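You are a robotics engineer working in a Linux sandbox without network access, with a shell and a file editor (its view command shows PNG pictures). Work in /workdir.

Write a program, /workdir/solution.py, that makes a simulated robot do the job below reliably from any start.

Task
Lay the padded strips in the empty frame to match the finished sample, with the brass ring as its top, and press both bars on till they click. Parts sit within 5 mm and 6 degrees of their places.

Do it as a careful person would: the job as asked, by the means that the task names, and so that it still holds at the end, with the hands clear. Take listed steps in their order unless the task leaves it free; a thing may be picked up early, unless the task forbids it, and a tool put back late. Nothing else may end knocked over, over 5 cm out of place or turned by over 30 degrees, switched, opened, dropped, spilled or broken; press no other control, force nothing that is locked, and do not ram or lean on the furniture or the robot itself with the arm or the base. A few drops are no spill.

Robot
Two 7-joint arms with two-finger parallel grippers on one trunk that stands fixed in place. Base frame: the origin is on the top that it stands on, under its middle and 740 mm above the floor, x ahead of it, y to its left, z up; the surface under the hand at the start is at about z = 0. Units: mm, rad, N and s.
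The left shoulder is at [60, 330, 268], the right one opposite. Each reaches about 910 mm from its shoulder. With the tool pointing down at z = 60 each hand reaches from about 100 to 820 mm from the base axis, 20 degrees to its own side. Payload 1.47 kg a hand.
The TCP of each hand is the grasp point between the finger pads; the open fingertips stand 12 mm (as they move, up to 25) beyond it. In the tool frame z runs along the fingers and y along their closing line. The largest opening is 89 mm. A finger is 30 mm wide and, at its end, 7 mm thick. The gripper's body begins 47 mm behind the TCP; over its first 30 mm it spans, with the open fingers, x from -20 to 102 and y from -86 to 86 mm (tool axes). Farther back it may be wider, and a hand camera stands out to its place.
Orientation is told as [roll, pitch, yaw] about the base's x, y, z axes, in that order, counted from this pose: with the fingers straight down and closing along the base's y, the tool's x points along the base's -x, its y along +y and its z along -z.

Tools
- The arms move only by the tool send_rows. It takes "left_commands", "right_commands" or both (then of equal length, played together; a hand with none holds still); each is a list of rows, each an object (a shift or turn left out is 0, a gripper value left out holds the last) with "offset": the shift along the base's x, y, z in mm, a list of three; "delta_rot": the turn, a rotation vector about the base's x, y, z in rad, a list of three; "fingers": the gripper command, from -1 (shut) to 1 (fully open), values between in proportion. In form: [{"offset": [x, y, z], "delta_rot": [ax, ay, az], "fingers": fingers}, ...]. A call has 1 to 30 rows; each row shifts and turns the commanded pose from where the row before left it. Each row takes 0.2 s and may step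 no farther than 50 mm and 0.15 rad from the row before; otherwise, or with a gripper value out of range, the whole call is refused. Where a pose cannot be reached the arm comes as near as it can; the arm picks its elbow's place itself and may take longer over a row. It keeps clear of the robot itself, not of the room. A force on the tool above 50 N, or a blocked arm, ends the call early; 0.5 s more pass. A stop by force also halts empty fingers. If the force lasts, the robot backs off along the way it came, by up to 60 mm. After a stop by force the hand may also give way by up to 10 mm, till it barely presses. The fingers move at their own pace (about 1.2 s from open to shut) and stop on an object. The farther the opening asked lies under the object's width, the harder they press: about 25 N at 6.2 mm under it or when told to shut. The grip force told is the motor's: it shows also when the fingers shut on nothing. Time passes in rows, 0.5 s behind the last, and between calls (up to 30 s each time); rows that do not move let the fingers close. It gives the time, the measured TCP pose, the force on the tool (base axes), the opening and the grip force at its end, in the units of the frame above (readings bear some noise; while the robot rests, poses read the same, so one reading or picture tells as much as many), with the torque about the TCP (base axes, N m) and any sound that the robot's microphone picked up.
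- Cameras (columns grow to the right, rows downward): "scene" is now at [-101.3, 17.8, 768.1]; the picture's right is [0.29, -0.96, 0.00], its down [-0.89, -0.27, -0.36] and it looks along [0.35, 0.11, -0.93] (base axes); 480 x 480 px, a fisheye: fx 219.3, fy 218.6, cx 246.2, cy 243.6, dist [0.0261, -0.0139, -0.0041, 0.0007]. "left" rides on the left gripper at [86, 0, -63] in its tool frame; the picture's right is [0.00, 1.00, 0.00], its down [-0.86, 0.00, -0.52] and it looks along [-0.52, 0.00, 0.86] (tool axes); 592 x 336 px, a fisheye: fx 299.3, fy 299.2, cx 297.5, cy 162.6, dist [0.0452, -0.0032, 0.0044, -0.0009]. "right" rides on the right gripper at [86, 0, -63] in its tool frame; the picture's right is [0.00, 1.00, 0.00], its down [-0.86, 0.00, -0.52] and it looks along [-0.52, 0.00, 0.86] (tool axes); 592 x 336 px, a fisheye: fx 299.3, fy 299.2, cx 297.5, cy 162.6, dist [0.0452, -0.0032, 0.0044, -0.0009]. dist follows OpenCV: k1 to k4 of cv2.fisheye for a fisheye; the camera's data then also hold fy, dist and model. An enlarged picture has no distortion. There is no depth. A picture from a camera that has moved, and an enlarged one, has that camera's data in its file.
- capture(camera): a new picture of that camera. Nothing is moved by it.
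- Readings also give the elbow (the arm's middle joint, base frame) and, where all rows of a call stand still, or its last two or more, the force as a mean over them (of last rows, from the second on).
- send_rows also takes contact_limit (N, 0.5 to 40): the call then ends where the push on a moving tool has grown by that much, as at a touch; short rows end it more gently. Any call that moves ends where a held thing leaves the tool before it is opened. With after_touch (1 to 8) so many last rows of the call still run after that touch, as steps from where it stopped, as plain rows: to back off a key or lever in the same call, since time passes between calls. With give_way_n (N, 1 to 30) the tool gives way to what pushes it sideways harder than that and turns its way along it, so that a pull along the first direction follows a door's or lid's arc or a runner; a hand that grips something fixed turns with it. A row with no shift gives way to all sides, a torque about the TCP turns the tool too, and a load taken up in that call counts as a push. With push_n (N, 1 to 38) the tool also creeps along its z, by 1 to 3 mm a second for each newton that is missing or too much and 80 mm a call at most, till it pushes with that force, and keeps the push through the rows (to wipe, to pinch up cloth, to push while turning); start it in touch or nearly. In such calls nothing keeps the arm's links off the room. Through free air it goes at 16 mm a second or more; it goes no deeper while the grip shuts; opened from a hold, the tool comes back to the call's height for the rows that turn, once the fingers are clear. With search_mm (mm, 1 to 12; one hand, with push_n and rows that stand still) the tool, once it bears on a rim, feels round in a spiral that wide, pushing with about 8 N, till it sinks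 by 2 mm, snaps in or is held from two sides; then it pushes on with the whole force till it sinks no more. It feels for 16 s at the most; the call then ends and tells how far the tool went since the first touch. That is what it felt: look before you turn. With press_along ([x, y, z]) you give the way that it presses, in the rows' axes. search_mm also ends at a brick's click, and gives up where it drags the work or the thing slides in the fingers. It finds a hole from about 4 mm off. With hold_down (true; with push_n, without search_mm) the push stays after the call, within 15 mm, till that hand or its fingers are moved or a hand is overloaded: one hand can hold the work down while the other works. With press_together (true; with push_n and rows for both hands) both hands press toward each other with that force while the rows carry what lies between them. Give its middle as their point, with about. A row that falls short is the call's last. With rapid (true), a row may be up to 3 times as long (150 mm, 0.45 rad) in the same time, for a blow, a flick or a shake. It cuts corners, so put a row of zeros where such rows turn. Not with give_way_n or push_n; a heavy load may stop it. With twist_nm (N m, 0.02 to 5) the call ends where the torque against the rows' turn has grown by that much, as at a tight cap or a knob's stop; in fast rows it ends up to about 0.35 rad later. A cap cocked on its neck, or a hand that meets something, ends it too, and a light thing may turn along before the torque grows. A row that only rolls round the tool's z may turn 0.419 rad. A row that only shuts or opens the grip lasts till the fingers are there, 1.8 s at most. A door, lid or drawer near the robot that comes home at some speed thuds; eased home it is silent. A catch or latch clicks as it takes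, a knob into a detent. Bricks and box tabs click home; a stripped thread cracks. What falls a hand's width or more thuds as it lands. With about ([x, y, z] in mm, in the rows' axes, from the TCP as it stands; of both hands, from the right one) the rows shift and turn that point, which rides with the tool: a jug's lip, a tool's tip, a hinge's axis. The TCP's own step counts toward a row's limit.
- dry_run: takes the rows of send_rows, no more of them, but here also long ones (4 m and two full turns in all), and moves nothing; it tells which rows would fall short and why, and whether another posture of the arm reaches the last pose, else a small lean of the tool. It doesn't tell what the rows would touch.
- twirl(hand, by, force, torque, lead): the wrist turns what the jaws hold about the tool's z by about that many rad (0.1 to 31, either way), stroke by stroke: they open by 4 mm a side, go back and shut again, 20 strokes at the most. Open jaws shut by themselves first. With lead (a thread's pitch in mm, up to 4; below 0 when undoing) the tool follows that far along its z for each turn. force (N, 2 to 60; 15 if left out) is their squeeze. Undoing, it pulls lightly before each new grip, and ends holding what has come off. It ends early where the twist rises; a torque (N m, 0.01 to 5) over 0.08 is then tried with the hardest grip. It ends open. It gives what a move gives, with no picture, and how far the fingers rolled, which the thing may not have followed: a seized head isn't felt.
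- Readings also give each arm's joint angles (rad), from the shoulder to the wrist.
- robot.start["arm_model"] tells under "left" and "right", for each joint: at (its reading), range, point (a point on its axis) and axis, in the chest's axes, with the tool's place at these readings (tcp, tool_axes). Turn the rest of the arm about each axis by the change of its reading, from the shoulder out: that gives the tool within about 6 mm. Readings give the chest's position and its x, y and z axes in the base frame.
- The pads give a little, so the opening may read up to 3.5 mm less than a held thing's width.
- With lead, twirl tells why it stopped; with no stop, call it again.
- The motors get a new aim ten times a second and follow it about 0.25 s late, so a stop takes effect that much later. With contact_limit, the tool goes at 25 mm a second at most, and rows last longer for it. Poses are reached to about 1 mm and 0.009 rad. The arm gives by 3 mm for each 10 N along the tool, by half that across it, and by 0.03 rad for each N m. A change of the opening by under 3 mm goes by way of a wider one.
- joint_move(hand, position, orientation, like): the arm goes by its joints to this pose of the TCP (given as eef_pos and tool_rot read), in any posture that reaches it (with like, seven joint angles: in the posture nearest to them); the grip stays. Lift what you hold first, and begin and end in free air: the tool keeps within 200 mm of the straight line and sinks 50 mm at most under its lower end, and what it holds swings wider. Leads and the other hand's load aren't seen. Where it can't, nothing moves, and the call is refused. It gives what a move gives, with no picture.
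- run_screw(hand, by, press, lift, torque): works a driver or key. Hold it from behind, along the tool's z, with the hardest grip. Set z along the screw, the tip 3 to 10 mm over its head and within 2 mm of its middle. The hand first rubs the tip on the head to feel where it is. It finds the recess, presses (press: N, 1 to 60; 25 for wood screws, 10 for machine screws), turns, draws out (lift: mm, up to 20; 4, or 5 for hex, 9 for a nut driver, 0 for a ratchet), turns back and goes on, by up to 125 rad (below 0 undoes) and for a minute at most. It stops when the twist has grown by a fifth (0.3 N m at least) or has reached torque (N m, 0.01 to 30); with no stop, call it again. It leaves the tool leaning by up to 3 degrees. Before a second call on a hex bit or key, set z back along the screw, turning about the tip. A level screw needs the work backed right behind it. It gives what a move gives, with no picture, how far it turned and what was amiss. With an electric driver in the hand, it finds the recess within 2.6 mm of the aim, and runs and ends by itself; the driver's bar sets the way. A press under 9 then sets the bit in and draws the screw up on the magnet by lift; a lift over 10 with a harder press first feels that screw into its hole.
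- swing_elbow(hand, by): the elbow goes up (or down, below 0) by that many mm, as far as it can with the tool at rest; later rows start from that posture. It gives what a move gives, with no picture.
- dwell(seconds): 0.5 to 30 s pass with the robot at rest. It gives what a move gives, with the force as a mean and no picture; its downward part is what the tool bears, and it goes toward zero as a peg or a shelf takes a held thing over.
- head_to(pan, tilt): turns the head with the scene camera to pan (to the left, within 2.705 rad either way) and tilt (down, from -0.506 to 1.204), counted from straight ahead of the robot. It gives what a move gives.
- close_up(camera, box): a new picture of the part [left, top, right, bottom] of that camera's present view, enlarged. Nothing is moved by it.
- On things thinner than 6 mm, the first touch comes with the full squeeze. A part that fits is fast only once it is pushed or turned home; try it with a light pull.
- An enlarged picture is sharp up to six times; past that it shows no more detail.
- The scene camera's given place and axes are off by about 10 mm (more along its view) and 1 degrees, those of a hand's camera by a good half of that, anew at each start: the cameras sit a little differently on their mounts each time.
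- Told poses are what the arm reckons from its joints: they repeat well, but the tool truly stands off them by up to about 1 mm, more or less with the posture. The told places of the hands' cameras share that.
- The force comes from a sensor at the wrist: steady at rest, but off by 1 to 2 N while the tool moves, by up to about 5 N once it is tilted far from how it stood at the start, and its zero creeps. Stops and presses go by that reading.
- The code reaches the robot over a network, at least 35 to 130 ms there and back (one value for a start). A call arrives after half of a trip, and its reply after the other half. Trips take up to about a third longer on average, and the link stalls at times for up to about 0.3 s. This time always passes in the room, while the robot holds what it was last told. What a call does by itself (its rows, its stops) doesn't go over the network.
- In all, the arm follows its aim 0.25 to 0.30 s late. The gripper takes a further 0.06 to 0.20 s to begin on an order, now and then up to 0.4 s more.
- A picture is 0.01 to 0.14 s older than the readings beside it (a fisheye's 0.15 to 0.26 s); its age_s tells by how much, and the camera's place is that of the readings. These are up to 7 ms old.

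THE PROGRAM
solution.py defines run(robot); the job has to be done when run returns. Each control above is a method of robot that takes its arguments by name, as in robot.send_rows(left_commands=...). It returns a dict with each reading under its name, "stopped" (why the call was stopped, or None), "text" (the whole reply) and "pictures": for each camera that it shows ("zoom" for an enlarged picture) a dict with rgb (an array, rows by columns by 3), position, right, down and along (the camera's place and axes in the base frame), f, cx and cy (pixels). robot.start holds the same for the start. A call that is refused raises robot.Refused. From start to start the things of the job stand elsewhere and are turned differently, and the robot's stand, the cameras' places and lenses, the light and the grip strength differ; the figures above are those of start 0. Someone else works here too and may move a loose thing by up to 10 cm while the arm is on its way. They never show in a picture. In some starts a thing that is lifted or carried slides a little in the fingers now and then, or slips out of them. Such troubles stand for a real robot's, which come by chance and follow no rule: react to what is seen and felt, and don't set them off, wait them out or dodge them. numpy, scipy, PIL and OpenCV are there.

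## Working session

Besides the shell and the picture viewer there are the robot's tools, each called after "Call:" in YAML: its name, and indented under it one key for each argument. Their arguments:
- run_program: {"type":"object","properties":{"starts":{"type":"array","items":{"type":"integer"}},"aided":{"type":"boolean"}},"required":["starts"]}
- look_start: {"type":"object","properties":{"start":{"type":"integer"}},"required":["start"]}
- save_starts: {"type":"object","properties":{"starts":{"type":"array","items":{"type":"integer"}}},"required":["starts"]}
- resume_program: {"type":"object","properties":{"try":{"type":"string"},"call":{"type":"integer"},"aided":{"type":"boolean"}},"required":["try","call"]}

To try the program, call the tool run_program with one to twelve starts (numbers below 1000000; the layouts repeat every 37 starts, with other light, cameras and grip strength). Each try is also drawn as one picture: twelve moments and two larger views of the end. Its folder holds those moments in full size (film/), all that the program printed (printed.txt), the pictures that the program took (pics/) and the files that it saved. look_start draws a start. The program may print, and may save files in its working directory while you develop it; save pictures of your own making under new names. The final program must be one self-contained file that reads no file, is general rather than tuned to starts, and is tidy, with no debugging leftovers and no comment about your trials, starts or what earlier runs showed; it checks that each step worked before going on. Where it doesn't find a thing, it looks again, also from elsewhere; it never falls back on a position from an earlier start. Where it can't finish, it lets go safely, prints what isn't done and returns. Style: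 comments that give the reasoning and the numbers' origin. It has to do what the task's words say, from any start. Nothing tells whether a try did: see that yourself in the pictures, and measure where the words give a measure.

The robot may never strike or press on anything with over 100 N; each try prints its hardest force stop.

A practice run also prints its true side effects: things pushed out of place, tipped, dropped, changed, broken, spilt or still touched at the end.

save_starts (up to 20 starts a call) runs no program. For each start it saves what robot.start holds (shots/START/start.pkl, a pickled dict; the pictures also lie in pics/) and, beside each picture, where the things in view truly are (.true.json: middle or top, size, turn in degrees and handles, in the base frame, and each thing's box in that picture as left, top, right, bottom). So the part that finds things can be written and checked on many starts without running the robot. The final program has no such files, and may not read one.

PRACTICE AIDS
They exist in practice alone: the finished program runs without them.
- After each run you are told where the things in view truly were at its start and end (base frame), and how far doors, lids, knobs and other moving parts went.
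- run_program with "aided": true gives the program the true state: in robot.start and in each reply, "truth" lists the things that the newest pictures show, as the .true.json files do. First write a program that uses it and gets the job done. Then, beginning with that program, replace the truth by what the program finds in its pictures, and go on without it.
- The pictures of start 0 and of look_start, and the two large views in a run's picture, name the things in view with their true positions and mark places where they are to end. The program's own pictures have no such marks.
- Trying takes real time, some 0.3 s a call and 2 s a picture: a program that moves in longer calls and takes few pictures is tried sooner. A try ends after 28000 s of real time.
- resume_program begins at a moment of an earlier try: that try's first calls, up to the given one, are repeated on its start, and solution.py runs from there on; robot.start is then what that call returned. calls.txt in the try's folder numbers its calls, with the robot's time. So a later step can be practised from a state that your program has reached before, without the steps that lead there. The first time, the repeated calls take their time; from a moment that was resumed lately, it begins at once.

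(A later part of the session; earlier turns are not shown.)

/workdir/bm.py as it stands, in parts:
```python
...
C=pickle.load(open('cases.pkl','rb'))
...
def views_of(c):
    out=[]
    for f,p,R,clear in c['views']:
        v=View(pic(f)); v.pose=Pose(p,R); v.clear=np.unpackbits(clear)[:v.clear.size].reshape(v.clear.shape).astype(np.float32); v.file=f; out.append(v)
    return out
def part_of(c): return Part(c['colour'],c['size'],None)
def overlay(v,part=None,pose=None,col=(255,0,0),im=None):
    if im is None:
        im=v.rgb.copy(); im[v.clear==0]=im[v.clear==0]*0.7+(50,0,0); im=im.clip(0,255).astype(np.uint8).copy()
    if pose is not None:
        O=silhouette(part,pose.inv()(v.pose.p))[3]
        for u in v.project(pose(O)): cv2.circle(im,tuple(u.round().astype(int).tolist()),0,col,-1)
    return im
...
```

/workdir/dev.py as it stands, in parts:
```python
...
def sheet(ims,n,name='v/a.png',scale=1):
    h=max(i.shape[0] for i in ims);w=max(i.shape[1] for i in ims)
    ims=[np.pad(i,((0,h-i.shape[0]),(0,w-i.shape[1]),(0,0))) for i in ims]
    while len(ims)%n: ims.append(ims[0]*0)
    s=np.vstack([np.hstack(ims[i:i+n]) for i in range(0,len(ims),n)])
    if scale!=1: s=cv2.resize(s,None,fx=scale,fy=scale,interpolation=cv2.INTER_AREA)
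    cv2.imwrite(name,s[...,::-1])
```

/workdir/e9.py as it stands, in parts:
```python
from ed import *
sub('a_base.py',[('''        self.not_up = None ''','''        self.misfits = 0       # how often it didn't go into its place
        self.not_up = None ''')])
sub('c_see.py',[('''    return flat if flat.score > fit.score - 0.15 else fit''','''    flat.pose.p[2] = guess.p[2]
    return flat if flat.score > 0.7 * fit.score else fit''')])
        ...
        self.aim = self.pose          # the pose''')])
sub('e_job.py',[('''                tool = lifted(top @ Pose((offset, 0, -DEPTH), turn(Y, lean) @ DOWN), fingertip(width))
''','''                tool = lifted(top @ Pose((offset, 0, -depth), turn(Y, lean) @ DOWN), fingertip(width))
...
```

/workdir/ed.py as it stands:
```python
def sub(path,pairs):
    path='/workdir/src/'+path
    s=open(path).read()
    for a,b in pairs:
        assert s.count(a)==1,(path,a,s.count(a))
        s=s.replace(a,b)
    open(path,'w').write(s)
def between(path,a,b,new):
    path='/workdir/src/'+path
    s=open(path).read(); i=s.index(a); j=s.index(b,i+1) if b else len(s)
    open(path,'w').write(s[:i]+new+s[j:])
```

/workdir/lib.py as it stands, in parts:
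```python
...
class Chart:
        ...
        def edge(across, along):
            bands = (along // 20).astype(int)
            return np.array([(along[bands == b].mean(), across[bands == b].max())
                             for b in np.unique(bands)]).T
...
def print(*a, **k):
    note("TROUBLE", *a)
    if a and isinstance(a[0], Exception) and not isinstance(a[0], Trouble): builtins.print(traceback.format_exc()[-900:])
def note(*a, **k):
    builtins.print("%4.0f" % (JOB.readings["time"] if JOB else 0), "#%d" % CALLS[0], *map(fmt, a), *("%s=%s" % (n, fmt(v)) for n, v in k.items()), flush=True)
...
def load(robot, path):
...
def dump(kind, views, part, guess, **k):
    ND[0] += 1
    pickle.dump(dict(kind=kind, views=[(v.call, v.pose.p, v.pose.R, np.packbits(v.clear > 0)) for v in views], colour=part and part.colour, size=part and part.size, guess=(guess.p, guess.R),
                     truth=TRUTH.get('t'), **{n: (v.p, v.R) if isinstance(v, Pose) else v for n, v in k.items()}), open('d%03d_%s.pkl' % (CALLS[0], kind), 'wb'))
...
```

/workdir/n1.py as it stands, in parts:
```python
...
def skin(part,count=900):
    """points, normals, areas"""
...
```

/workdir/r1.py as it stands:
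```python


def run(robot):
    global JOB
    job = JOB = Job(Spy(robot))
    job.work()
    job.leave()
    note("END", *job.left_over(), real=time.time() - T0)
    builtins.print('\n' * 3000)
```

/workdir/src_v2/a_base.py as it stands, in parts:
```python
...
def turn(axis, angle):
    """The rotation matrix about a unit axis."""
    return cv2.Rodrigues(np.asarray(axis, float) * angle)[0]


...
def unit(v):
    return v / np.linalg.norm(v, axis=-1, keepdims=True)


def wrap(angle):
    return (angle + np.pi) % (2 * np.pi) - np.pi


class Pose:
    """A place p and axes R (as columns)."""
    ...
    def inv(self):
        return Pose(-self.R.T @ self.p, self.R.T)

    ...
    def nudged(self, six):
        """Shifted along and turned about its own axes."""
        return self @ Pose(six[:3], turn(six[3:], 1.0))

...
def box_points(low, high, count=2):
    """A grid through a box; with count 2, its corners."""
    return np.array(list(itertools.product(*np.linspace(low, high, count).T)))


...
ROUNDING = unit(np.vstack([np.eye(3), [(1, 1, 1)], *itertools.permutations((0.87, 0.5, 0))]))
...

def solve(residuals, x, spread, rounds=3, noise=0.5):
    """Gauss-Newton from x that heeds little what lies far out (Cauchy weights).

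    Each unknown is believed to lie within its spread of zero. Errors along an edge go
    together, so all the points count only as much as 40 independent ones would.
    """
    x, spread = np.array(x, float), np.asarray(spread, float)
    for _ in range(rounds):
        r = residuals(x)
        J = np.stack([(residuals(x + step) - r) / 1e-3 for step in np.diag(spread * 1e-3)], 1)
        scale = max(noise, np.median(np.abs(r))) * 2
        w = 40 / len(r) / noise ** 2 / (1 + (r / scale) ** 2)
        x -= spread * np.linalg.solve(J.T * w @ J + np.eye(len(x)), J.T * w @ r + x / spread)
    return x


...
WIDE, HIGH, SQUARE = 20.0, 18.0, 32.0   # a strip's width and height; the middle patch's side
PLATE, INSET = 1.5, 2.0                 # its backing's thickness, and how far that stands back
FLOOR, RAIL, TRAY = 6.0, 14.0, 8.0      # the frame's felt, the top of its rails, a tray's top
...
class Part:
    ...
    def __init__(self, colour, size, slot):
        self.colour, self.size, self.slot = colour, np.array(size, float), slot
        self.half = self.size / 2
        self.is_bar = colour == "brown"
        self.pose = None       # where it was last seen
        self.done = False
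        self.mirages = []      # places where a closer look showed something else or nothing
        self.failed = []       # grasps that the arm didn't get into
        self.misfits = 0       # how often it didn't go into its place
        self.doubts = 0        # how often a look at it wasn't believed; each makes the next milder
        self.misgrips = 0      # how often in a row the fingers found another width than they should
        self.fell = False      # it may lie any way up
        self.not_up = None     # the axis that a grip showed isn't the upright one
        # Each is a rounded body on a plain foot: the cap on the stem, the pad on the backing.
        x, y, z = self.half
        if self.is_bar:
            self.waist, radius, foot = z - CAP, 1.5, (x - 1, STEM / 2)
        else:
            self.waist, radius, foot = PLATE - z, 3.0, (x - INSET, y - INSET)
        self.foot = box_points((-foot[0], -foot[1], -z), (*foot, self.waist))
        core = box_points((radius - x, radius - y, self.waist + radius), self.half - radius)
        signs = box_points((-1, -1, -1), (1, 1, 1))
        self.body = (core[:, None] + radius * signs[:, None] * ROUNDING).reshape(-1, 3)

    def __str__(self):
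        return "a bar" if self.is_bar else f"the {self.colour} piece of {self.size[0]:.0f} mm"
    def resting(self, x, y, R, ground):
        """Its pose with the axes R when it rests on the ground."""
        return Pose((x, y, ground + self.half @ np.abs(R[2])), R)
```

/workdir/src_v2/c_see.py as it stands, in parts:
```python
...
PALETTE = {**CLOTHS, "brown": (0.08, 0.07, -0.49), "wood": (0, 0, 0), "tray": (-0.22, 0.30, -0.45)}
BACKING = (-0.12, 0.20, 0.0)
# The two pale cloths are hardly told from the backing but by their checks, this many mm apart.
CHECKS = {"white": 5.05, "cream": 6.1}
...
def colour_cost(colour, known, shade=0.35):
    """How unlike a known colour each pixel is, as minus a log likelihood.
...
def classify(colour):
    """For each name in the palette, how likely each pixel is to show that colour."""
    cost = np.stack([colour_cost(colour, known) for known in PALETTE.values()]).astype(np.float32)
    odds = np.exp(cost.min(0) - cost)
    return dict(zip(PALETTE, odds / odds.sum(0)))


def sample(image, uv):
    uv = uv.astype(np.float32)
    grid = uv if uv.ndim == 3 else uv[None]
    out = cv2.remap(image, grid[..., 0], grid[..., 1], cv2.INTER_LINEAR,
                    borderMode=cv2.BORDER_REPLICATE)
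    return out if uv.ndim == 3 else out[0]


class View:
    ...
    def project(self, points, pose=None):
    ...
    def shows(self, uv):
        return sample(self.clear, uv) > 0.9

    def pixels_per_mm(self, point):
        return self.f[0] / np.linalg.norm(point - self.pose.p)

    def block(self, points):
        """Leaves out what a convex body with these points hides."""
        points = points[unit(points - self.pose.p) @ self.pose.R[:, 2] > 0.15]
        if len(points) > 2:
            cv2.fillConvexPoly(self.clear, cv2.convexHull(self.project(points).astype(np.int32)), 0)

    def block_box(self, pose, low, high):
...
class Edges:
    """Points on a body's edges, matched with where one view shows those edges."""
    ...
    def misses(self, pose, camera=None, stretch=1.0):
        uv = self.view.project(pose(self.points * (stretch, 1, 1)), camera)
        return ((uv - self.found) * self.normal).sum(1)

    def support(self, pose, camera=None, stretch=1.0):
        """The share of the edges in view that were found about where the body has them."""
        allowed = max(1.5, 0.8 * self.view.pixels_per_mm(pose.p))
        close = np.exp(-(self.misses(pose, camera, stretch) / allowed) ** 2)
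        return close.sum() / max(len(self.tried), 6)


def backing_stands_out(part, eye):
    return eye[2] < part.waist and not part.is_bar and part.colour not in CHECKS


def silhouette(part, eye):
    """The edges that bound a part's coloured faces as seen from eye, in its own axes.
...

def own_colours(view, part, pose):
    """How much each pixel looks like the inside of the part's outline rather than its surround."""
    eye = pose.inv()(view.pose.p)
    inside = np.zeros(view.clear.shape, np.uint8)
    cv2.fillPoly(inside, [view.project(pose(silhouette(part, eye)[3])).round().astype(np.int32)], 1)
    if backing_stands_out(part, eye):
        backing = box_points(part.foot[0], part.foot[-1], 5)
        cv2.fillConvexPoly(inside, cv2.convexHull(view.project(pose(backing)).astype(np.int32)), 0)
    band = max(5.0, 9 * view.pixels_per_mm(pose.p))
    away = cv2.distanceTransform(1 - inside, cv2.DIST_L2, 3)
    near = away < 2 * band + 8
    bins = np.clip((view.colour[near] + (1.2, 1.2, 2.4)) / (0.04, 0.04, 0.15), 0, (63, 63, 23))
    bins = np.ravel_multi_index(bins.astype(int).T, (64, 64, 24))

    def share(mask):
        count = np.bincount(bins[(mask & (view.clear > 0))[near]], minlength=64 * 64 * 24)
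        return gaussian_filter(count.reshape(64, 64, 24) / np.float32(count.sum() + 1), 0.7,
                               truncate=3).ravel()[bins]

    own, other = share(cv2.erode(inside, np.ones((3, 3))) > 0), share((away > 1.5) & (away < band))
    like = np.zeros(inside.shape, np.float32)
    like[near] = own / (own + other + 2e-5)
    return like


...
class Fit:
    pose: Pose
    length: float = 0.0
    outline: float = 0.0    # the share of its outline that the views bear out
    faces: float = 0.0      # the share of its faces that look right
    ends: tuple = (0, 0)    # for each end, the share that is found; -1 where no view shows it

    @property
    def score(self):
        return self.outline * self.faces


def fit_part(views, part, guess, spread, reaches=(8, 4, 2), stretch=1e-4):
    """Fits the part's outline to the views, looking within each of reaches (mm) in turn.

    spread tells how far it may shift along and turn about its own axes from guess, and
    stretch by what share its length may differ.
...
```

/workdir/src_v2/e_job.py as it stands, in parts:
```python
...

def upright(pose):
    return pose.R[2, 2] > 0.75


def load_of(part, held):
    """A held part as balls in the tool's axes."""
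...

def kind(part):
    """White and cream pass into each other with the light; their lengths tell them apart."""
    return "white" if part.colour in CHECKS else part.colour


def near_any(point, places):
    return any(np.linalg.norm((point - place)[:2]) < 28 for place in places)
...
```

View /workdir/v/a.png

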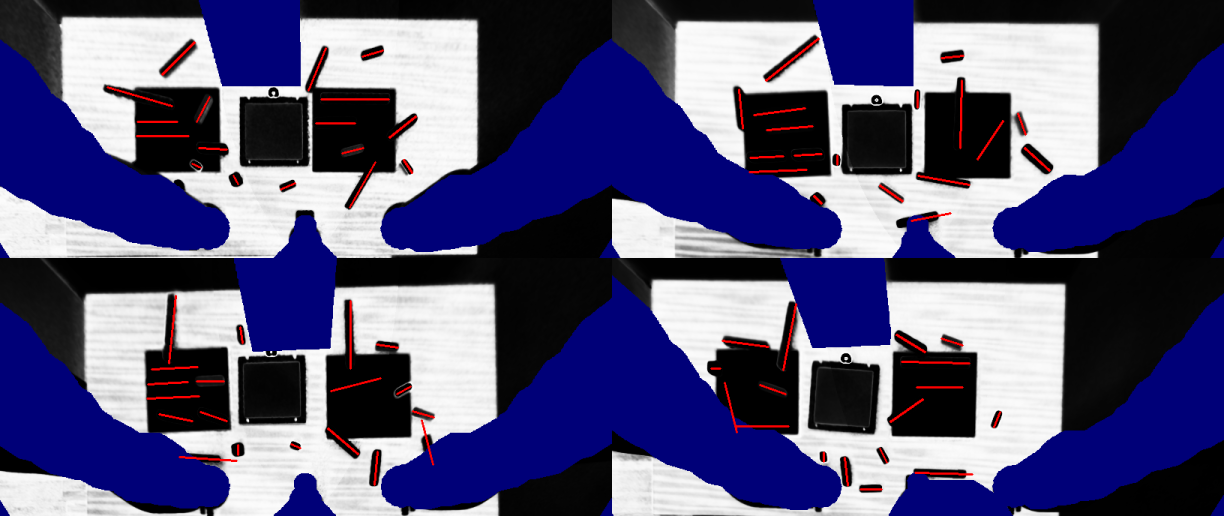

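```bash
cd /workdir && python3 - <<'E'
from ed import *
sub('a_base.py',[
('''        self.mirages = []      # places where a closer look showed something else or nothing
''','''        self.mirages = []      # places where a closer look showed something else or nothing
        self.eyes = []         # where the hands' cameras have looked at it from
'''),
('''        self.body = (core[:, None] + radius * signs[:, None] * ROUNDING).reshape(-1, 3)
''','''        self.body = (core[:, None] + radius * signs[:, None] * ROUNDING).reshape(-1, 3)
        self.skin = skin(Z * PLATE * (not self.is_bar) - self.half, self.half, radius)
'''),
('''def solve(residuals''','''def skin(low, high, radius, count=900):
    """Points all over a rounded box, their normals, and the area that each stands for."""
    size, points, areas = high - low, [], []
    # They are crowded on and toward the ends, as only those tell the place along the box.
    shares, crowding = (4, 1, 1) / size, 0.6 * (size[0] > 60)
    for axis, side in itertools.product(range(3), (0, 1)):
        k = np.arange(int(count * shares[axis] / shares.sum() / 2))
        # Steps of the golden ratio spread any number of points evenly.
        p = np.insert(np.stack([(k + 0.5) / len(k), (k * 0.618034 + 0.3) % 1], 1), axis, side, 1)
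        t, pull = np.pi * (2 * p[:, 0] - 1), crowding * (axis > 0)
        p[:, 0] += pull * np.sin(t) / (2 * np.pi)
        points.append(low + p * size)
        areas.append(size.prod() / size[axis] / len(k) * (1 + pull * np.cos(t)))
    points = np.vstack(points)
    core = np.clip(points, low + radius, high - radius)
    normals = unit(points - core)
    areas = np.concatenate(areas) * radius ** 2 / ((points - core) ** 2).sum(1)
    return [a.astype(np.float32) for a in (core + radius * normals, normals, areas)]


def solve(residuals'''),
('''    @property
    def yaw(self):
        return np.arctan2(self.R[1, 0], self.R[0, 0])
''','''    @property
    def yaw(self):
        return np.arctan2(self.R[1, 0], self.R[0, 0])

    def level(self):
        """At the same place with z straight up; x runs as before, or as y did if x stood upright."""
        along = self.R[:, int(abs(self.R[2, 0]) > 0.7)]
        return Pose.flat(*self.p, np.arctan2(along[1], along[0]))
'''),
('''        return Pose((x, y, ground + self.half @ np.abs(R[2])), R)
''','''        return Pose((x, y, ground + self.half @ np.abs(R[2])), R)

    def footprint(self):
        """A level pose where it lies, and half its extent along those axes."""
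        level = self.pose.level()
        return level, np.abs(level.R.T @ self.pose.R) @ self.half


def kind(part):
    """White and cream pass into each other with the light; their lengths tell them apart."""
    return "white" if part.colour == "cream" else part.colour


def upright(pose):
    return pose.R[2, 2] > 0.75
'''),
])
sub('c_see.py',[
('''    def block(self, points):
        """Leaves out what a convex body with these points hides."""
        points = points[unit(points - self.pose.p) @ self.pose.R[:, 2] > 0.15]
        if len(points) > 2:
            cv2.fillConvexPoly(self.clear, cv2.convexHull(self.project(points).astype(np.int32)), 0)
''','''    def covered(self, points):
        """The pixels that a convex body with these points covers."""
        mask = np.zeros(self.clear.shape, np.uint8)
        points = points[unit(points - self.pose.p) @ self.pose.R[:, 2] > 0.15]
        if len(points) > 2:
            cv2.fillConvexPoly(mask, cv2.convexHull(self.project(points).round().astype(np.int32)), 1)
        return mask > 0

    def block(self, points):
        """Leaves out what a convex body with these points hides."""
        self.clear = np.where(self.covered(points), np.float32(0), self.clear)
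'''),
])
between('c_see.py','def own_colours(',None,'''def own_share(colours, own, other):
    """For each of the colours, its share among the own pixels against that among the others."""
    shape = np.array([64, 64, 32])
    bins = np.clip((colours + (1.2, 1.2, 2.4)) / (0.04, 0.04, 0.13), 0, shape - 1)
    bins = np.ravel_multi_index(bins.astype(int).T, shape)

    def share(weights):
        count = np.bincount(bins, weights, shape.prod()).astype(np.float32).reshape(shape)
        return gaussian_filter(count / (count.sum() + 10), 0.75, truncate=3).ravel()[bins]

    own, other = share(own), share(other)
    return own / (own + other + 2e-5)


def own_colours(view, part, pose):
    """How much each pixel looks like the inside of the part's outline rather than its surround."""
    eye = pose.inv()(view.pose.p)
    inside = np.zeros(view.clear.shape, np.uint8)
    cv2.fillPoly(inside, [view.project(pose(silhouette(part, eye)[3])).round().astype(np.int32)], 1)
    if backing_stands_out(part, eye):
        inside[view.covered(pose(box_points(part.foot[0], part.foot[-1], 5)))] = 0
    band = max(5.0, 9 * view.pixels_per_mm(pose.p))
    away = cv2.distanceTransform(1 - inside, cv2.DIST_L2, 3)
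    near = away < 2 * band + 8
    own, other = cv2.erode(inside, np.ones((3, 3))), (away > 1.5) & (away < band)
    like = np.zeros(inside.shape, np.float32)
    like[near] = own_share(view.colour[near], (own * view.clear)[near], (other * view.clear)[near])
    return like


@dataclass
class Fit:
    pose: Pose
    length: float = 0.0
    score: float = 0.0      # the share of the part's outline or area that the views bear out
    ends: tuple = (0, 0)    # for each end, the share that is found; -1 where no view shows it


def fit_part(views, part, guess, spread, reaches, stretch=1e-4):
    """Fits the part's outline to the views, looking within each of reaches (mm) in turn.

    spread tells how far it may shift along and turn about its own axes from guess, and
    stretch by what share its length may differ.
    """
    def match(view, pose, reach):
        points, along, inward, _ = silhouette(part, pose.inv()(view.pose.p))
        pixels = max(2.0, reach * view.pixels_per_mm(pose.p))
        return Edges(view, own_colours(view, part, pose), pose, points, along, inward, pixels)

    x = np.zeros(7)
    for reach in reaches:
        matches = [match(view, guess.nudged(x[:6]), reach) for view in views]
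        if sum(len(m.points) for m in matches) < 10:
            return Fit(guess)
        x = solve(lambda y: np.concatenate([m.misses(guess.nudged(y[:6]), stretch=1 + y[6])
                                            for m in matches]), x, (*spread, stretch))
    pose = guess.nudged(x[:6])
    score = np.mean([m.support(pose, None, 1 + x[6]) for m in matches])
    # End faces lie in shade, so they are found less exactly; 4 mm still tells parts apart.
    matches, ends = [match(view, pose, 4) for view in views], []
    for side in (1, -1):
        counts = [[(side * points[:, 0] > part.half[0] - 3.2).sum() for points in (m.points, m.tried)]
                  for m in matches]
        ends.append(max([found / tried for found, tried in counts if tried >= 5], default=-1))
    return Fit(pose, part.size[0] * (1 + x[6]), score, ends)


def levelled(views, part, fit, grounds):
    """The fit held to lying flat at one of these heights, where it nearly says so already.

    An outline tells little about how a part is rolled, and the pads don't quite square it.
    A bar's is the less sure, as its stem can't be told from the shadow under its cap.
    """
    pose = fit.pose
    up = np.abs(pose.R[2]).argmax()
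    normal = pose.R[:, up] * np.sign(pose.R[2, up])
    roll, height = (0.32, 6) if part.is_bar else (0.22, 4.5)
    # With one end on a tray it would rise by the tray's height or more over its length.
    rise = 0 if up == 0 else abs(pose.R[2, 0]) * part.size[0]
    if normal[2] < np.cos(roll) or rise > 0.55 * TRAY:
        return fit
    R, upward = Rotation.align_vectors([Z], [normal])[0].as_matrix() @ pose.R, np.arange(3) == up
    spread = (*np.where(upward, 0.2, 3), *np.where(upward, 0.05, 0.002))
    best = (0.7 * fit.score, fit)
    for guess in (part.resting(*pose.p[:2], R, ground) for ground in grounds):
        if abs(guess.p[2] - pose.p[2]) < height:
            flat = fit_part(views, part, guess, spread, (2.5, 1.5))
            flat.pose.p[2] = guess.p[2]
            best = max(best, (flat.score, flat), key=lambda b: b[0])
    return best[1]


class Patch:
    """What some views show of a part's colour near a guess, taken as an area.

    Edges are exact, but a shadow or a tray's rim passes for one. An area is not so easily
    mistaken, so it finds the part and its length, and the edges only finish the fit.
    """

    def __init__(self, views, part, guess):
        self.views, self.part, self.height = views, part, guess.p[2]
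        self.maps = [np.dstack([self.likeness(view, guess), view.clear]) for view in views]
        self.random = np.random.default_rng(0)

    def likeness(self, view, guess):
        """From 1 to -1, how much each pixel looks like what has the part's colour near guess."""
        part = self.part
        inner, outer, near = (view.covered(guess(box_points(-part.half - by, part.half + by, 5)))
                              for by in ((4, 4, 0), (25, 20, 0), (45, 30, 0)))
        named = classify(view.colour[near])
        # A strip that fell may show its grey backing.
        pale = kind(part) == "white" or (part.fell and not part.is_bar)
        own = sum(named[name] for name in {part.colour, *CHECKS} if pale or name == part.colour)
        own, clear = own * inner[near], view.clear[near]
        like = np.full(near.shape, -1, np.float32)
        like[near] = 2 * own_share(view.colour[near], own * clear, (outer[near] - own) * clear) - 1
        # What is hidden speaks against it a little, so that a fit ends where the view does.
        like[view.clear == 0] = -0.1
        return cv2.GaussianBlur(like, (0, 0), 0.5 * view.pixels_per_mm(guess.p))

    def weigh(self, p, R, length):
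        """For many poses and lengths: the area that agrees, that in view, and the agreement in that."""
        p, R, stretch = (a.astype(np.float32) for a in (p, R, length[:, None] / self.part.size[0]))
        sums = 0
        for view, image in zip(self.views, self.maps):
            points, normals, _ = self.part.skin
            facing = (unit((view.pose.p - p[0]) @ R[0] - points) * normals).sum(1) > -0.25
            points, normals, areas = (a[facing] for a in self.part.skin)
            areas = areas * np.where(np.abs(normals[:, 0]) > 0.7, 1, stretch)
            points = points * np.where(X > 0, stretch, 1)[:, None] @ R.transpose(0, 2, 1) + p[:, None]
            normals, rays = normals @ R.transpose(0, 2, 1), view.pose.p.astype(np.float32) - points
            # Areas count as they show in the picture, or coming nearer would cost nothing.
            areas = (areas * np.maximum((unit(rays) * normals).sum(-1), 0)
                     * ((view.pose.p[2] - self.height) / rays[..., 2]) ** 2)
            like, clear = np.moveaxis(sample(image, view.project(points)), -1, 0)
            # The top must have the colour; a side may lie in deep shade or be the backing.
            must = np.clip((normals[..., 2] - 0.3) / 0.55, 0.1, 1)
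            terms = [np.maximum(like, like * must), clear * must, clear * must * like]
            sums = sums + (areas * terms).sum(-1)
        return sums

    def climb(self, fit, spread, rounds):
        """Improves a fit by drawing ever closer round the best quarter of 48 random changes.

        spread is that of the shifts and turns in level axes, and of the length.
        """
        level, mean, scatter = fit.pose.level().R, np.zeros(7), 0.5 * np.eye(7)

        def changed(x):
            x = x * spread
            return (fit.pose.p + x[:, :3] @ level.T,
                    Rotation.from_rotvec(x[:, 3:6] @ level.T).as_matrix() @ fit.pose.R,
                    np.maximum(fit.length + x[:, 6], 10))

        weights = np.log(12.5 / np.arange(1, 13))
        weights /= weights.sum()
        area = self.weigh(*changed(mean[None]))[1, 0] + 1
        for _ in range(rounds):
            z = self.random.standard_normal((24, 7))
            x = mean + np.vstack([0 * z[:1], z, -z]) @ np.linalg.cholesky(scatter).T
            value = self.weigh(*changed(x))[0] / area - 0.003 * (x ** 2).sum(1)
            steps = x[np.argsort(-value)[:12]] - mean
            mean = mean + weights @ steps
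            scatter = 0.25 * scatter + 0.75 * (steps.T * weights) @ steps + 1e-9 * np.eye(7)
        p, R, length = changed(mean[None])
        agreeing, in_view, agreement = self.weigh(p, R, length)[:, 0]
        return agreeing, Fit(Pose(p[0], R[0]), length[0], agreement / (in_view + 1))

    def fit(self, flat, length):
        """The part's best pose and length from a level guess; its height too, given two views."""
        part, lever = self.part, max(self.part.half[0], 25)
        shapes = [np.eye(3)]
        if part.size[0] < 40:
            # So short a piece shows its direction poorly, and may as well stand on an edge.
            shapes += [turn(Y, np.pi / 2)] * (part.fell or part.size[0] == part.size[1])
            shapes = [turn(Z, k * np.pi / 4) @ R for R in shapes for k in range(4)]
        starts = [Fit(part.resting(*flat.p[:2], flat.R @ R, flat.p[2] - HIGH / 2), length)
                  for R in shapes]
        # The next strip is 20 mm longer, but a square has only the one length.
        slack = 0 if part.size[0] == part.size[1] else 1
        fit = max((self.climb(start, (8, 5, 0, 0, 0, 6 / lever, 12 * slack), 6) for start in starts),
                  key=lambda found: found[0])[1]
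        depth = len(self.views) > 1
        fit = self.climb(fit, (5, 4, 7 * depth, 0, 6 / lever * depth, 3 / lever, 8 * slack), 12)[1]
        # An end counts as seen where a view shows what lies just beyond it.
        beyond = box_points((fit.length / 2 + 2, -4, 4), (fit.length / 2 + 8, 4, 4))
        seen = [any(view.shows(view.project(fit.pose(beyond * (side, 1, 1)))).all()
                    for view in self.views) for side in (1, -1)]
        fit.ends, hidden = np.where(seen, 1, -1), max(0, part.size[0] - fit.length) * (not all(seen))
        fit.pose = fit.pose @ Pose(X * hidden * (fit.ends[1] - fit.ends[0]) / 4)
        fit.length += hidden
        return fit


def face(view, part, pose, side):
    """The colours along the middle of the padded face (side 1) or of the backing (-1), in steps
    of a millimetre, and which of them the view shows."""
    along = np.arange(4 - part.half[0], part.half[0] - 4)
    grid = np.stack(np.broadcast_arrays(along[:, None], np.arange(-3, 4), side * part.half[2]), -1)
    uv = view.project(pose(grid))
    return sample(view.colour, uv).mean(1), view.shows(uv).all(1)


def checks(part, colours, shown):
    """How far the brightness along a face swings at the pale cloth's period, and at others."""
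    light = (colours[:, 2] - gaussian_filter(colours[:, 2], 3)) * shown
    periods = np.arange(3, 12, 0.04)
    waves = np.abs(np.exp(2j * np.pi * np.arange(len(light)) / periods[:, None]) @ light)
    waves *= 2 / max(shown.sum(), 1)
    return waves[np.abs(periods / CHECKS[part.colour] - 1) < 0.04].max(), np.median(waves)


def top_agrees(view, part, pose):
    """The share of an upright part's top that looks as it should."""
    colours, shown = face(view, part, pose, 1)
    # Brightness says little here, as the hand casts its shadow.
    own, backing, wood = (colour_cost(colours, known, shade=3.0)
                          for known in (PALETTE[part.colour], BACKING, PALETTE["wood"]))
    if part.colour not in CHECKS:
        return shown @ (1.0 * (own < np.minimum(backing, wood) + 1)) / max(shown.sum(), 1)
    # Checks stand 4 to 10 times over the other periods; mere grain stays under 3.
    peak, others = checks(part, colours, shown)
    return (shown @ (1.0 * (np.minimum(own, backing) < wood + 1)) / max(shown.sum(), 1)
            * np.interp(peak / (others + 1e-9), (2.5, 4), (0.5, 1)))


def backing_odds(view, part, pose):
    """How much likelier it is that the face where this pose has the backing is that than cloth."""
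    eye = pose.inv()(view.pose.p)
    colours, shown = face(view, part, pose, -1)
    if part.is_bar or -eye[2] - part.half[2] < 0.2 * np.hypot(*eye[1:]) or shown.mean() < 0.4:
        return 1.0
    if part.colour in CHECKS:
        # The backing swings by under 0.6 %, cloth by 1 to 2 %; on a shaded side often by less.
        return (3.0 if pose.R[2, 2] < -0.75 else 1.2) / (1 + (checks(part, colours, shown)[0] / 0.006) ** 2)
    # The share of the way from the shaded backing's colour to the cloth's.
    way = np.subtract(PALETTE[part.colour][:2], SHADED_BACKING)
    tint = (np.median(colours[shown, :2], 0) - SHADED_BACKING) @ way / (way @ way)
    return 10 ** np.interp(tint, (0.05, 0.35), (1, -1))


def fit_lying(views, part, patch, grounds):
    """From a patch's pose, the best fit of the edges among the four ways that it can be rolled."""
    # A patch is put about a millimetre too high, as the shaded foot of a side hardly counts.
    top = patch.p[2] - 1.2 + part.half @ np.abs(patch.R[2])
    spread, found = (3, 2, 2.5, 0.15, 2.5 / max(part.half[0], 25), 0.04), []
    for R in (patch.R @ turn(X, k * np.pi / 2) for k in range(4)):
        # Most parts lie upright, and only one that fell can lie upside down.
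        belief = 1.0 if R[2, 2] > 0.75 else 0.75 if part.fell else 0.5 * (R[2, 2] > -0.75)
        belief *= 0.03 if np.abs(R[2]).argmax() == part.not_up else 1
        if belief:
            guess = Pose((*patch.p[:2], top - part.half @ np.abs(R[2])), R)
            fit = levelled(views, part, fit_part(views, part, guess, spread, (3, 2, 1.5), 0.03), grounds)
            odds = np.prod([backing_odds(view, part, fit.pose) for view in views])
            found.append((belief * odds * fit.score ** 2, fit))
            note("   way", fit.pose, belief=belief, odds=odds, o=fit.score)
    return max(found, key=lambda f: f[0])[1]
''')
sub('c_see.py',[('BACKING = (-0.12, 0.20, 0.0)\n','BACKING, SHADED_BACKING = (-0.12, 0.20, 0.0), (-0.07, 0.11)\n')])
sub('e_job.py',[('''def upright(pose):
    return pose.R[2, 2] > 0.75


''',''),('''def kind(part):
    """White and cream pass into each other with the light; their lengths tell them apart."""
    return "white" if part.colour in CHECKS else part.colour


''','')])
E
./build.sh r1.py; cat > n8.py <<'E'
from bm import *
import time,lib
lib.note=lambda *a,**k:None
def truth_err(c,pose):
    T=c['T']; d=pose.p-T['centre']; yaw=np.radians(T['yaw'])
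    d=d@turn(Z,yaw)
    return d, np.degrees(wrap(2*(pose.level().yaw-yaw))/2), np.degrees(np.arccos(np.clip(pose.R[2,2],-1,1)))
def run(i):
    c=C[i]; V=views_of(c); part=part_of(c); g=Pose(*c['guess']).level(); g.p[2]=13; t0=time.time()
    part.fell=bool(c['T'] and c['T']['tilt']==180)
    one=Patch(V[:1],part,g).fit(g,part.size[0]); t1=time.time()
    g=one.pose.level(); g.p[2]=13
    p=Patch(V,part,g).fit(g,part.size[0]); t2=time.time()
    f=fit_lying(V,part,p.pose,(0,8))
    return i,[(x.pose.p,x.pose.R,x.length,x.score,min(x.ends)) for x in (one,p,f)],(t1-t0,t2-t1,time.time()-t2)
if __name__=='__main__':
    from multiprocessing import Pool
    cv2.setNumThreads(1)
    with Pool(2) as p: R=p.map(run,range(len(C)),chunksize=4)
    pickle.dump(R,open('n8.pkl','wb'))
E
cat > n9.py <<'E'
from n8 import *
R=pickle.load(open('n8.pkl','rb'))
np.set_printoptions(precision=2,suppress=True,linewidth=220)
print(np.mean([r[2] for r in R],0)); rows=[]
for i,(one,p,f),t in R:
    c=C[i]; T=c['T']
    if not T: continue
    d,dy,tilt=truth_err(c,Pose(*f[:2])); d1,dy1,_=truth_err(c,Pose(*one[:2])); L=c['size'][0]
    if c['colour']=='red': dy=(dy+45)%90-45; dy1=(dy1+45)%90-45
    rows.append((i,T['tilt'],tilt,*d,dy,*d1[:2],dy1,one[2]-L,p[2]-L,one[3],p[3],f[3],one[4],p[4]))
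A=np.array(rows); names='i Ttilt tilt dx dy dz dyaw dx1 dy1 dyaw1 L1 L2 q1 q2 o e1 e2'.split()
for k in range(3,17): print('  ',names[k],np.percentile(A[:,k],[0,1,5,50,95,99,100]))
print(names)
for r in A:
    if abs(r[1]-r[2])>9 or abs(r[5])>2.5 or abs(r[3])>4 or abs(r[4])>3 or abs(r[6])>4 or abs(r[10])>10 or abs(r[11])>7 or min(r[12:15])<0.55: print('%-6s %3d'%(C[int(r[0])]['colour'],C[int(r[0])]['size'][0]),len(C[int(r[0])]['views']),' '.join('%4.0f'%x for x in r[:3]),' '.join('%5.1f'%x for x in r[3:12]),' '.join('%3.0f'%(100*x) for x in r[12:15]),*r[15:].astype(int))
E
time OMP_NUM_THREADS=1 python3 n8.py && python3 n9.py
```

```text
multiprocessing.pool.RemoteTraceback: 
"""
Traceback (most recent call last):
  File "/workdir/n8.py", line 11, in run
    one=Patch(V[:1],part,g).fit(g,part.size[0]); t1=time.time()
  File "/workdir/lib.py", line 933, in fit
    shapes += [turn(Y, np.pi / 2)] * (part.fell or part.size[0] == part.size[1])
              ~~~~~~~~~~~~~~~~~~~~~^~~~~~~~~~~~~~~~~~~~~~~~~~~~~~~~~~~~~~~~~~~~~
TypeError: can't multiply sequence by non-int of type 'numpy.bool'
"""

The above exception was the direct cause of the following exception:

Traceback (most recent call last):
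  File "/workdir/n8.py", line 19, in <module>
    with Pool(2) as p: R=p.map(run,range(len(C)),chunksize=4)
                         ~~~~~^^^^^^^^^^^^^^^^^^^^^^^^^^^^^^^
TypeError: can't multiply sequence by non-int of type 'numpy.bool'

real	3m1.498s
user	5m56.193s
sys	0m1.782s
```

```bash
cd /workdir && python3 - <<'E'
from ed import *
sub('a_base.py',[('''        self.is_bar = colour == "brown"
''','''        self.is_bar, self.is_square = colour == "brown", bool(size[0] == size[1])
''')])
sub('c_see.py',[('(part.fell or part.size[0] == part.size[1])','(part.fell or part.is_square)'),('slack = 0 if part.size[0] == part.size[1] else 1','slack = not part.is_square')])
E
./build.sh r1.py; (time OMP_NUM_THREADS=1 python3 n8.py) 2>&1 | tail -4 && python3 n9.py
```

```text
real	3m17.537s
user	6m28.521s
sys	0m2.544s
[0.07 0.16 0.42]
   dx [-3.15 -2.57 -1.76  0.09  1.61  2.74 33.66]
   dy [-2.11 -1.71 -1.14  0.04  1.2   1.57  1.78]
   dz [-5.   -3.04 -0.77  0.    0.92  1.73  3.44]
   dyaw [-2.38 -1.41 -1.01  0.14  1.04  1.54  5.75]
   dx1 [-7.41 -5.57 -4.48  0.68  5.37  7.9  28.33]
   dy1 [-6.41 -5.66 -4.53 -0.6   4.    5.09  5.94]
   dyaw1 [-6.95 -6.44 -3.75  0.08  1.47  3.88  5.78]
   L1 [-6.66 -5.42 -3.91  0.    6.57 11.31 47.13]
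   L2 [-7.68 -3.6  -2.79 -0.    2.75  4.68 52.11]
   q1 [0.56 0.7  0.81 0.92 0.98 0.98 0.99]
   q2 [0.47 0.75 0.79 0.92 0.96 0.97 0.98]
   o [0.25 0.58 0.69 0.84 0.92 0.95 0.97]
   e1 [-1. -1. -1.  1.  1.  1.  1.]
   e2 [-1. -1. -1.  1.  1.  1.  1.]
['i', 'Ttilt', 'tilt', 'dx', 'dy', 'dz', 'dyaw', 'dx1', 'dy1', 'dyaw1', 'L1', 'L2', 'q1', 'q2', 'o', 'e1', 'e2']
green   52 2   71    7    0  -1.7   1.3  -3.0  -0.5  -1.1  -0.3  -2.5  -1.2  -0.7  94  94  84 1 1
green   52 2   72    7    0   0.1   0.8  -3.0   0.2  -1.4  -0.0  -1.0  -3.2  -1.8  94  94  80 1 1
green   52 2   73    7    0  -0.4   0.0  -3.0  -1.4  -1.4   0.6   3.9  -3.6  -2.1  94  92  67 1 1
white  172 2   77    0    0   0.6   0.1   0.0   0.4   8.4  -3.6  -0.2  12.0  -0.9  81  83  79 1 1
cream   72 2  116    0    0  -0.2  -0.7   0.0  -0.4  -1.2   0.3  -0.2  -0.9  -1.7  83  75  53 1 1
green   52 2  141    7    0  -1.6   1.3  -3.0  -0.9  -1.4  -0.5  -2.2  -0.7  -0.5  95  94  81 1 1
green   52 2  142    7    0   0.1   0.7  -3.0  -0.2  -1.0   0.1  -0.0  -2.9  -2.2  94  94  77 1 1
white  172 2  173    0    0   0.3   0.3   0.0   0.3   9.7  -3.5  -0.2  17.9   0.5  80  82  80 -1 1
orange  92 2  185   90    0  -0.6   1.4  -1.0   0.0   1.2  -1.9   0.0  -1.0  -0.3  91  88  65 1 1
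blue   132 2  189   19    9   0.3  -0.5   0.7   0.2   0.9  -1.9   2.5  -5.3  -1.7  93  94  78 1 1
blue   132 3  190   53   14   0.6  -0.3  -1.0   0.3   3.2   4.7  -3.0   2.4   0.5  96  82  66 1 1
blue   132 2  191   57    7  -1.0  -0.6   0.7   0.1   3.8   5.6  -3.6   0.4   0.3  95  86  67 1 1
blue   132 3  192   55   72   0.1   0.8  -0.0  -0.0   4.5   5.8  -3.4   0.8  -0.9  95  80  65 1 1
blue   132 2  193   57    8  -1.0  -0.5   1.0   0.5   4.4   5.7  -3.2   1.5   0.4  95  86  68 1 1
blue   132 3  194   56   16   0.3   0.5  -0.8   0.1   5.4   5.9  -3.7   1.7  -0.6  94  81  68 1 1
blue   132 3  195   90    0   0.3   0.0  -1.0   0.7   1.3  -2.0   0.9   1.7   2.3  84  83  67 1 1
teal   172 2  200    5    6   1.0   0.1  -0.7   0.1   3.1   1.5  -4.0   0.0  -7.7  90  91  90 -1 1
teal   172 2  232    4    0   2.3   0.7  -5.0   0.5  -2.9   1.3   0.5  -6.7  -4.5  88  90  78 1 1
white  172 2  256    0    4   1.6  -1.0  -4.1   0.1   3.7  -1.3  -0.4   3.3   2.1  93  91  84 1 1
white  172 2  257    0    0   0.8  -0.8  -5.0  -0.2   2.3  -1.7  -0.3   0.0   8.5  92  90  77 -1 1
white  152 2  330    5    5  -0.4  -0.1   2.1   0.2  -4.7   3.4  -2.5  10.5   2.3  85  82  95 1 1
pink   132 2  331   90    0  -1.5   1.5  -1.0   1.2   0.3  -1.0   1.0  -2.2   0.7  91  89  75 1 1
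cream   72 3  364   90    0   0.1   0.4  -1.0  -0.1  -0.3  -0.9  -0.2  -1.7  -2.1  84  78  61 1 1
red     32 2  370    0   14  -2.0  -1.2  -4.3   5.7   5.0   3.1   1.2   0.0   0.0  87  83  80 -1 1
cream   92 2  482   90    9   3.5   0.3   0.0   0.6   2.4  -0.4   0.4  -2.5  -2.1  80  83  82 1 1
cream   92 3  483   90    0  -0.1   0.1  -1.0   0.8   1.2   0.4   0.7   0.6   1.2  73  76  58 1 1
blue   132 2  496   90    0   1.3  -0.2  -1.0  -0.1  -0.2  -2.4  -0.1  -2.8  -1.2  90  86  61 1 1
blue   132 2  501  180    0   1.4  -0.3   0.0   0.5   0.7   1.3   0.7  -2.3  -1.8  80  79  84 1 1
blue   132 2  502  180    0   1.6  -0.3   0.0   0.5  -0.2   1.0   0.8  -1.4   0.1  78  79  89 1 1
cream   92 3  516    9    7  28.2   0.7  -3.1   0.5  22.5   1.3   1.5  18.0  40.8  71  50  40 1 1
cream   92 2  517    8    8  33.7  -1.7   0.9  -1.4  28.3   5.2   1.6  47.1  52.1  56  47  25 1 1
white  172 2  536    5    5  -0.4   0.6   1.5  -1.3   5.0  -2.8  -3.7  11.8   2.9  86  84  95 1 1
white  152 2  538   17    3  -2.6   1.6   3.4  -0.4   2.7  -1.5  -2.2   6.6   1.6  84  82  76 1 1
cream   72 3  542   90    0  -2.1  -0.3  -1.0  -0.4  -1.4   1.0  -0.2  -0.9   0.1  87  85  58 1 1
cream   72 3  543   90    0  -1.8  -0.7  -1.0  -1.3  -1.4   0.7  -1.1  -0.8   0.7  87  85  54 1 1
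```

```bash
cd /workdir && cat > n10.py <<'E'
from n8 import *
import n8
def nt(*a,**k): print('   ',np.round(a[1].R[2],2),np.round(a[1].p,1),{n:round(float(v),2) for n,v in k.items()})
lib.note=nt
ims=[]
for i in map(int,sys.argv[1:]):
    c=C[i]; print(i,c['run'],c['colour'],c['T']['centre'],c['T']['tilt']); r=run(i)
    part=part_of(c); pose=Pose(*r[1][2][:2]); V=views_of(c)
    row=[]
    for v in V:
        im=overlay(v,part,pose); u=v.project(pose.p).astype(int); im=np.pad(im,((150,150),(150,150),(0,0)))[u[1]+50:u[1]+250,u[0]:u[0]+300]; row.append(im)
    ims+=row+[row[0]*0]*(3-len(row))
sheet(ims,3,scale=1.3)
E
python3 n10.py 195 501 496 185
```

```text
195 runs/024_start2 blue [447.0, 28.0, 18.0] 90
    [-0.  0.  1.] [447.   27.7  17. ] {'belief': 1.0, 'odds': 1.0, 'o': 0.67}
    [ 0.  1. -0.] [446.   28.4  18. ] {'belief': 0.5, 'odds': 0.1, 'o': 0.68}
    [-0. -1. -0.] [447.  28.  18.] {'belief': 0.5, 'odds': 1.0, 'o': 0.77}
501 runs/028_start54 blue [624.0, -470.0, 9.0] 180
    [ 0. -0.  1.] [ 622.8 -469.2    9. ] {'belief': 1.0, 'odds': 1.0, 'o': 0.84}
    [-0.  1. -0.] [ 623.9 -470.3   10. ] {'belief': 0.75, 'odds': 0.1, 'o': 0.74}
    [ 0. -0. -1.] [ 622.8 -469.3    9. ] {'belief': 0.75, 'odds': 3.23, 'o': 0.39}
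    [-0. -1.  0.] [ 623.5 -468.9   10. ] {'belief': 0.75, 'odds': 1.0, 'o': 0.81}
496 runs/028_start54 blue [385.0, -294.0, 10.0] 90
    [-0. -0.  1.] [ 383.7 -293.8    9. ] {'belief': 1.0, 'odds': 1.0, 'o': 0.61}
    [0. 1. 0.] [ 385.6 -291.2   18. ] {'belief': 0.5, 'odds': 0.33, 'o': 0.61}
    [ 0. -1.  0.] [ 384.2 -294.4   10. ] {'belief': 0.5, 'odds': 1.0, 'o': 0.74}
185 runs/024_start2 orange [452.0, -44.0, 10.0] 90
    [-0.  0.  1.] [451.3 -42.6   9. ] {'belief': 1.0, 'odds': 1.0, 'o': 0.65}
    [ 0.  1. -0.] [451.9 -43.2  10. ] {'belief': 0.5, 'odds': 1.0, 'o': 0.74}
    [ 0. -1. -0.] [452.2 -44.7  10. ] {'belief': 0.5, 'odds': 0.1, 'o': 0.7}
```

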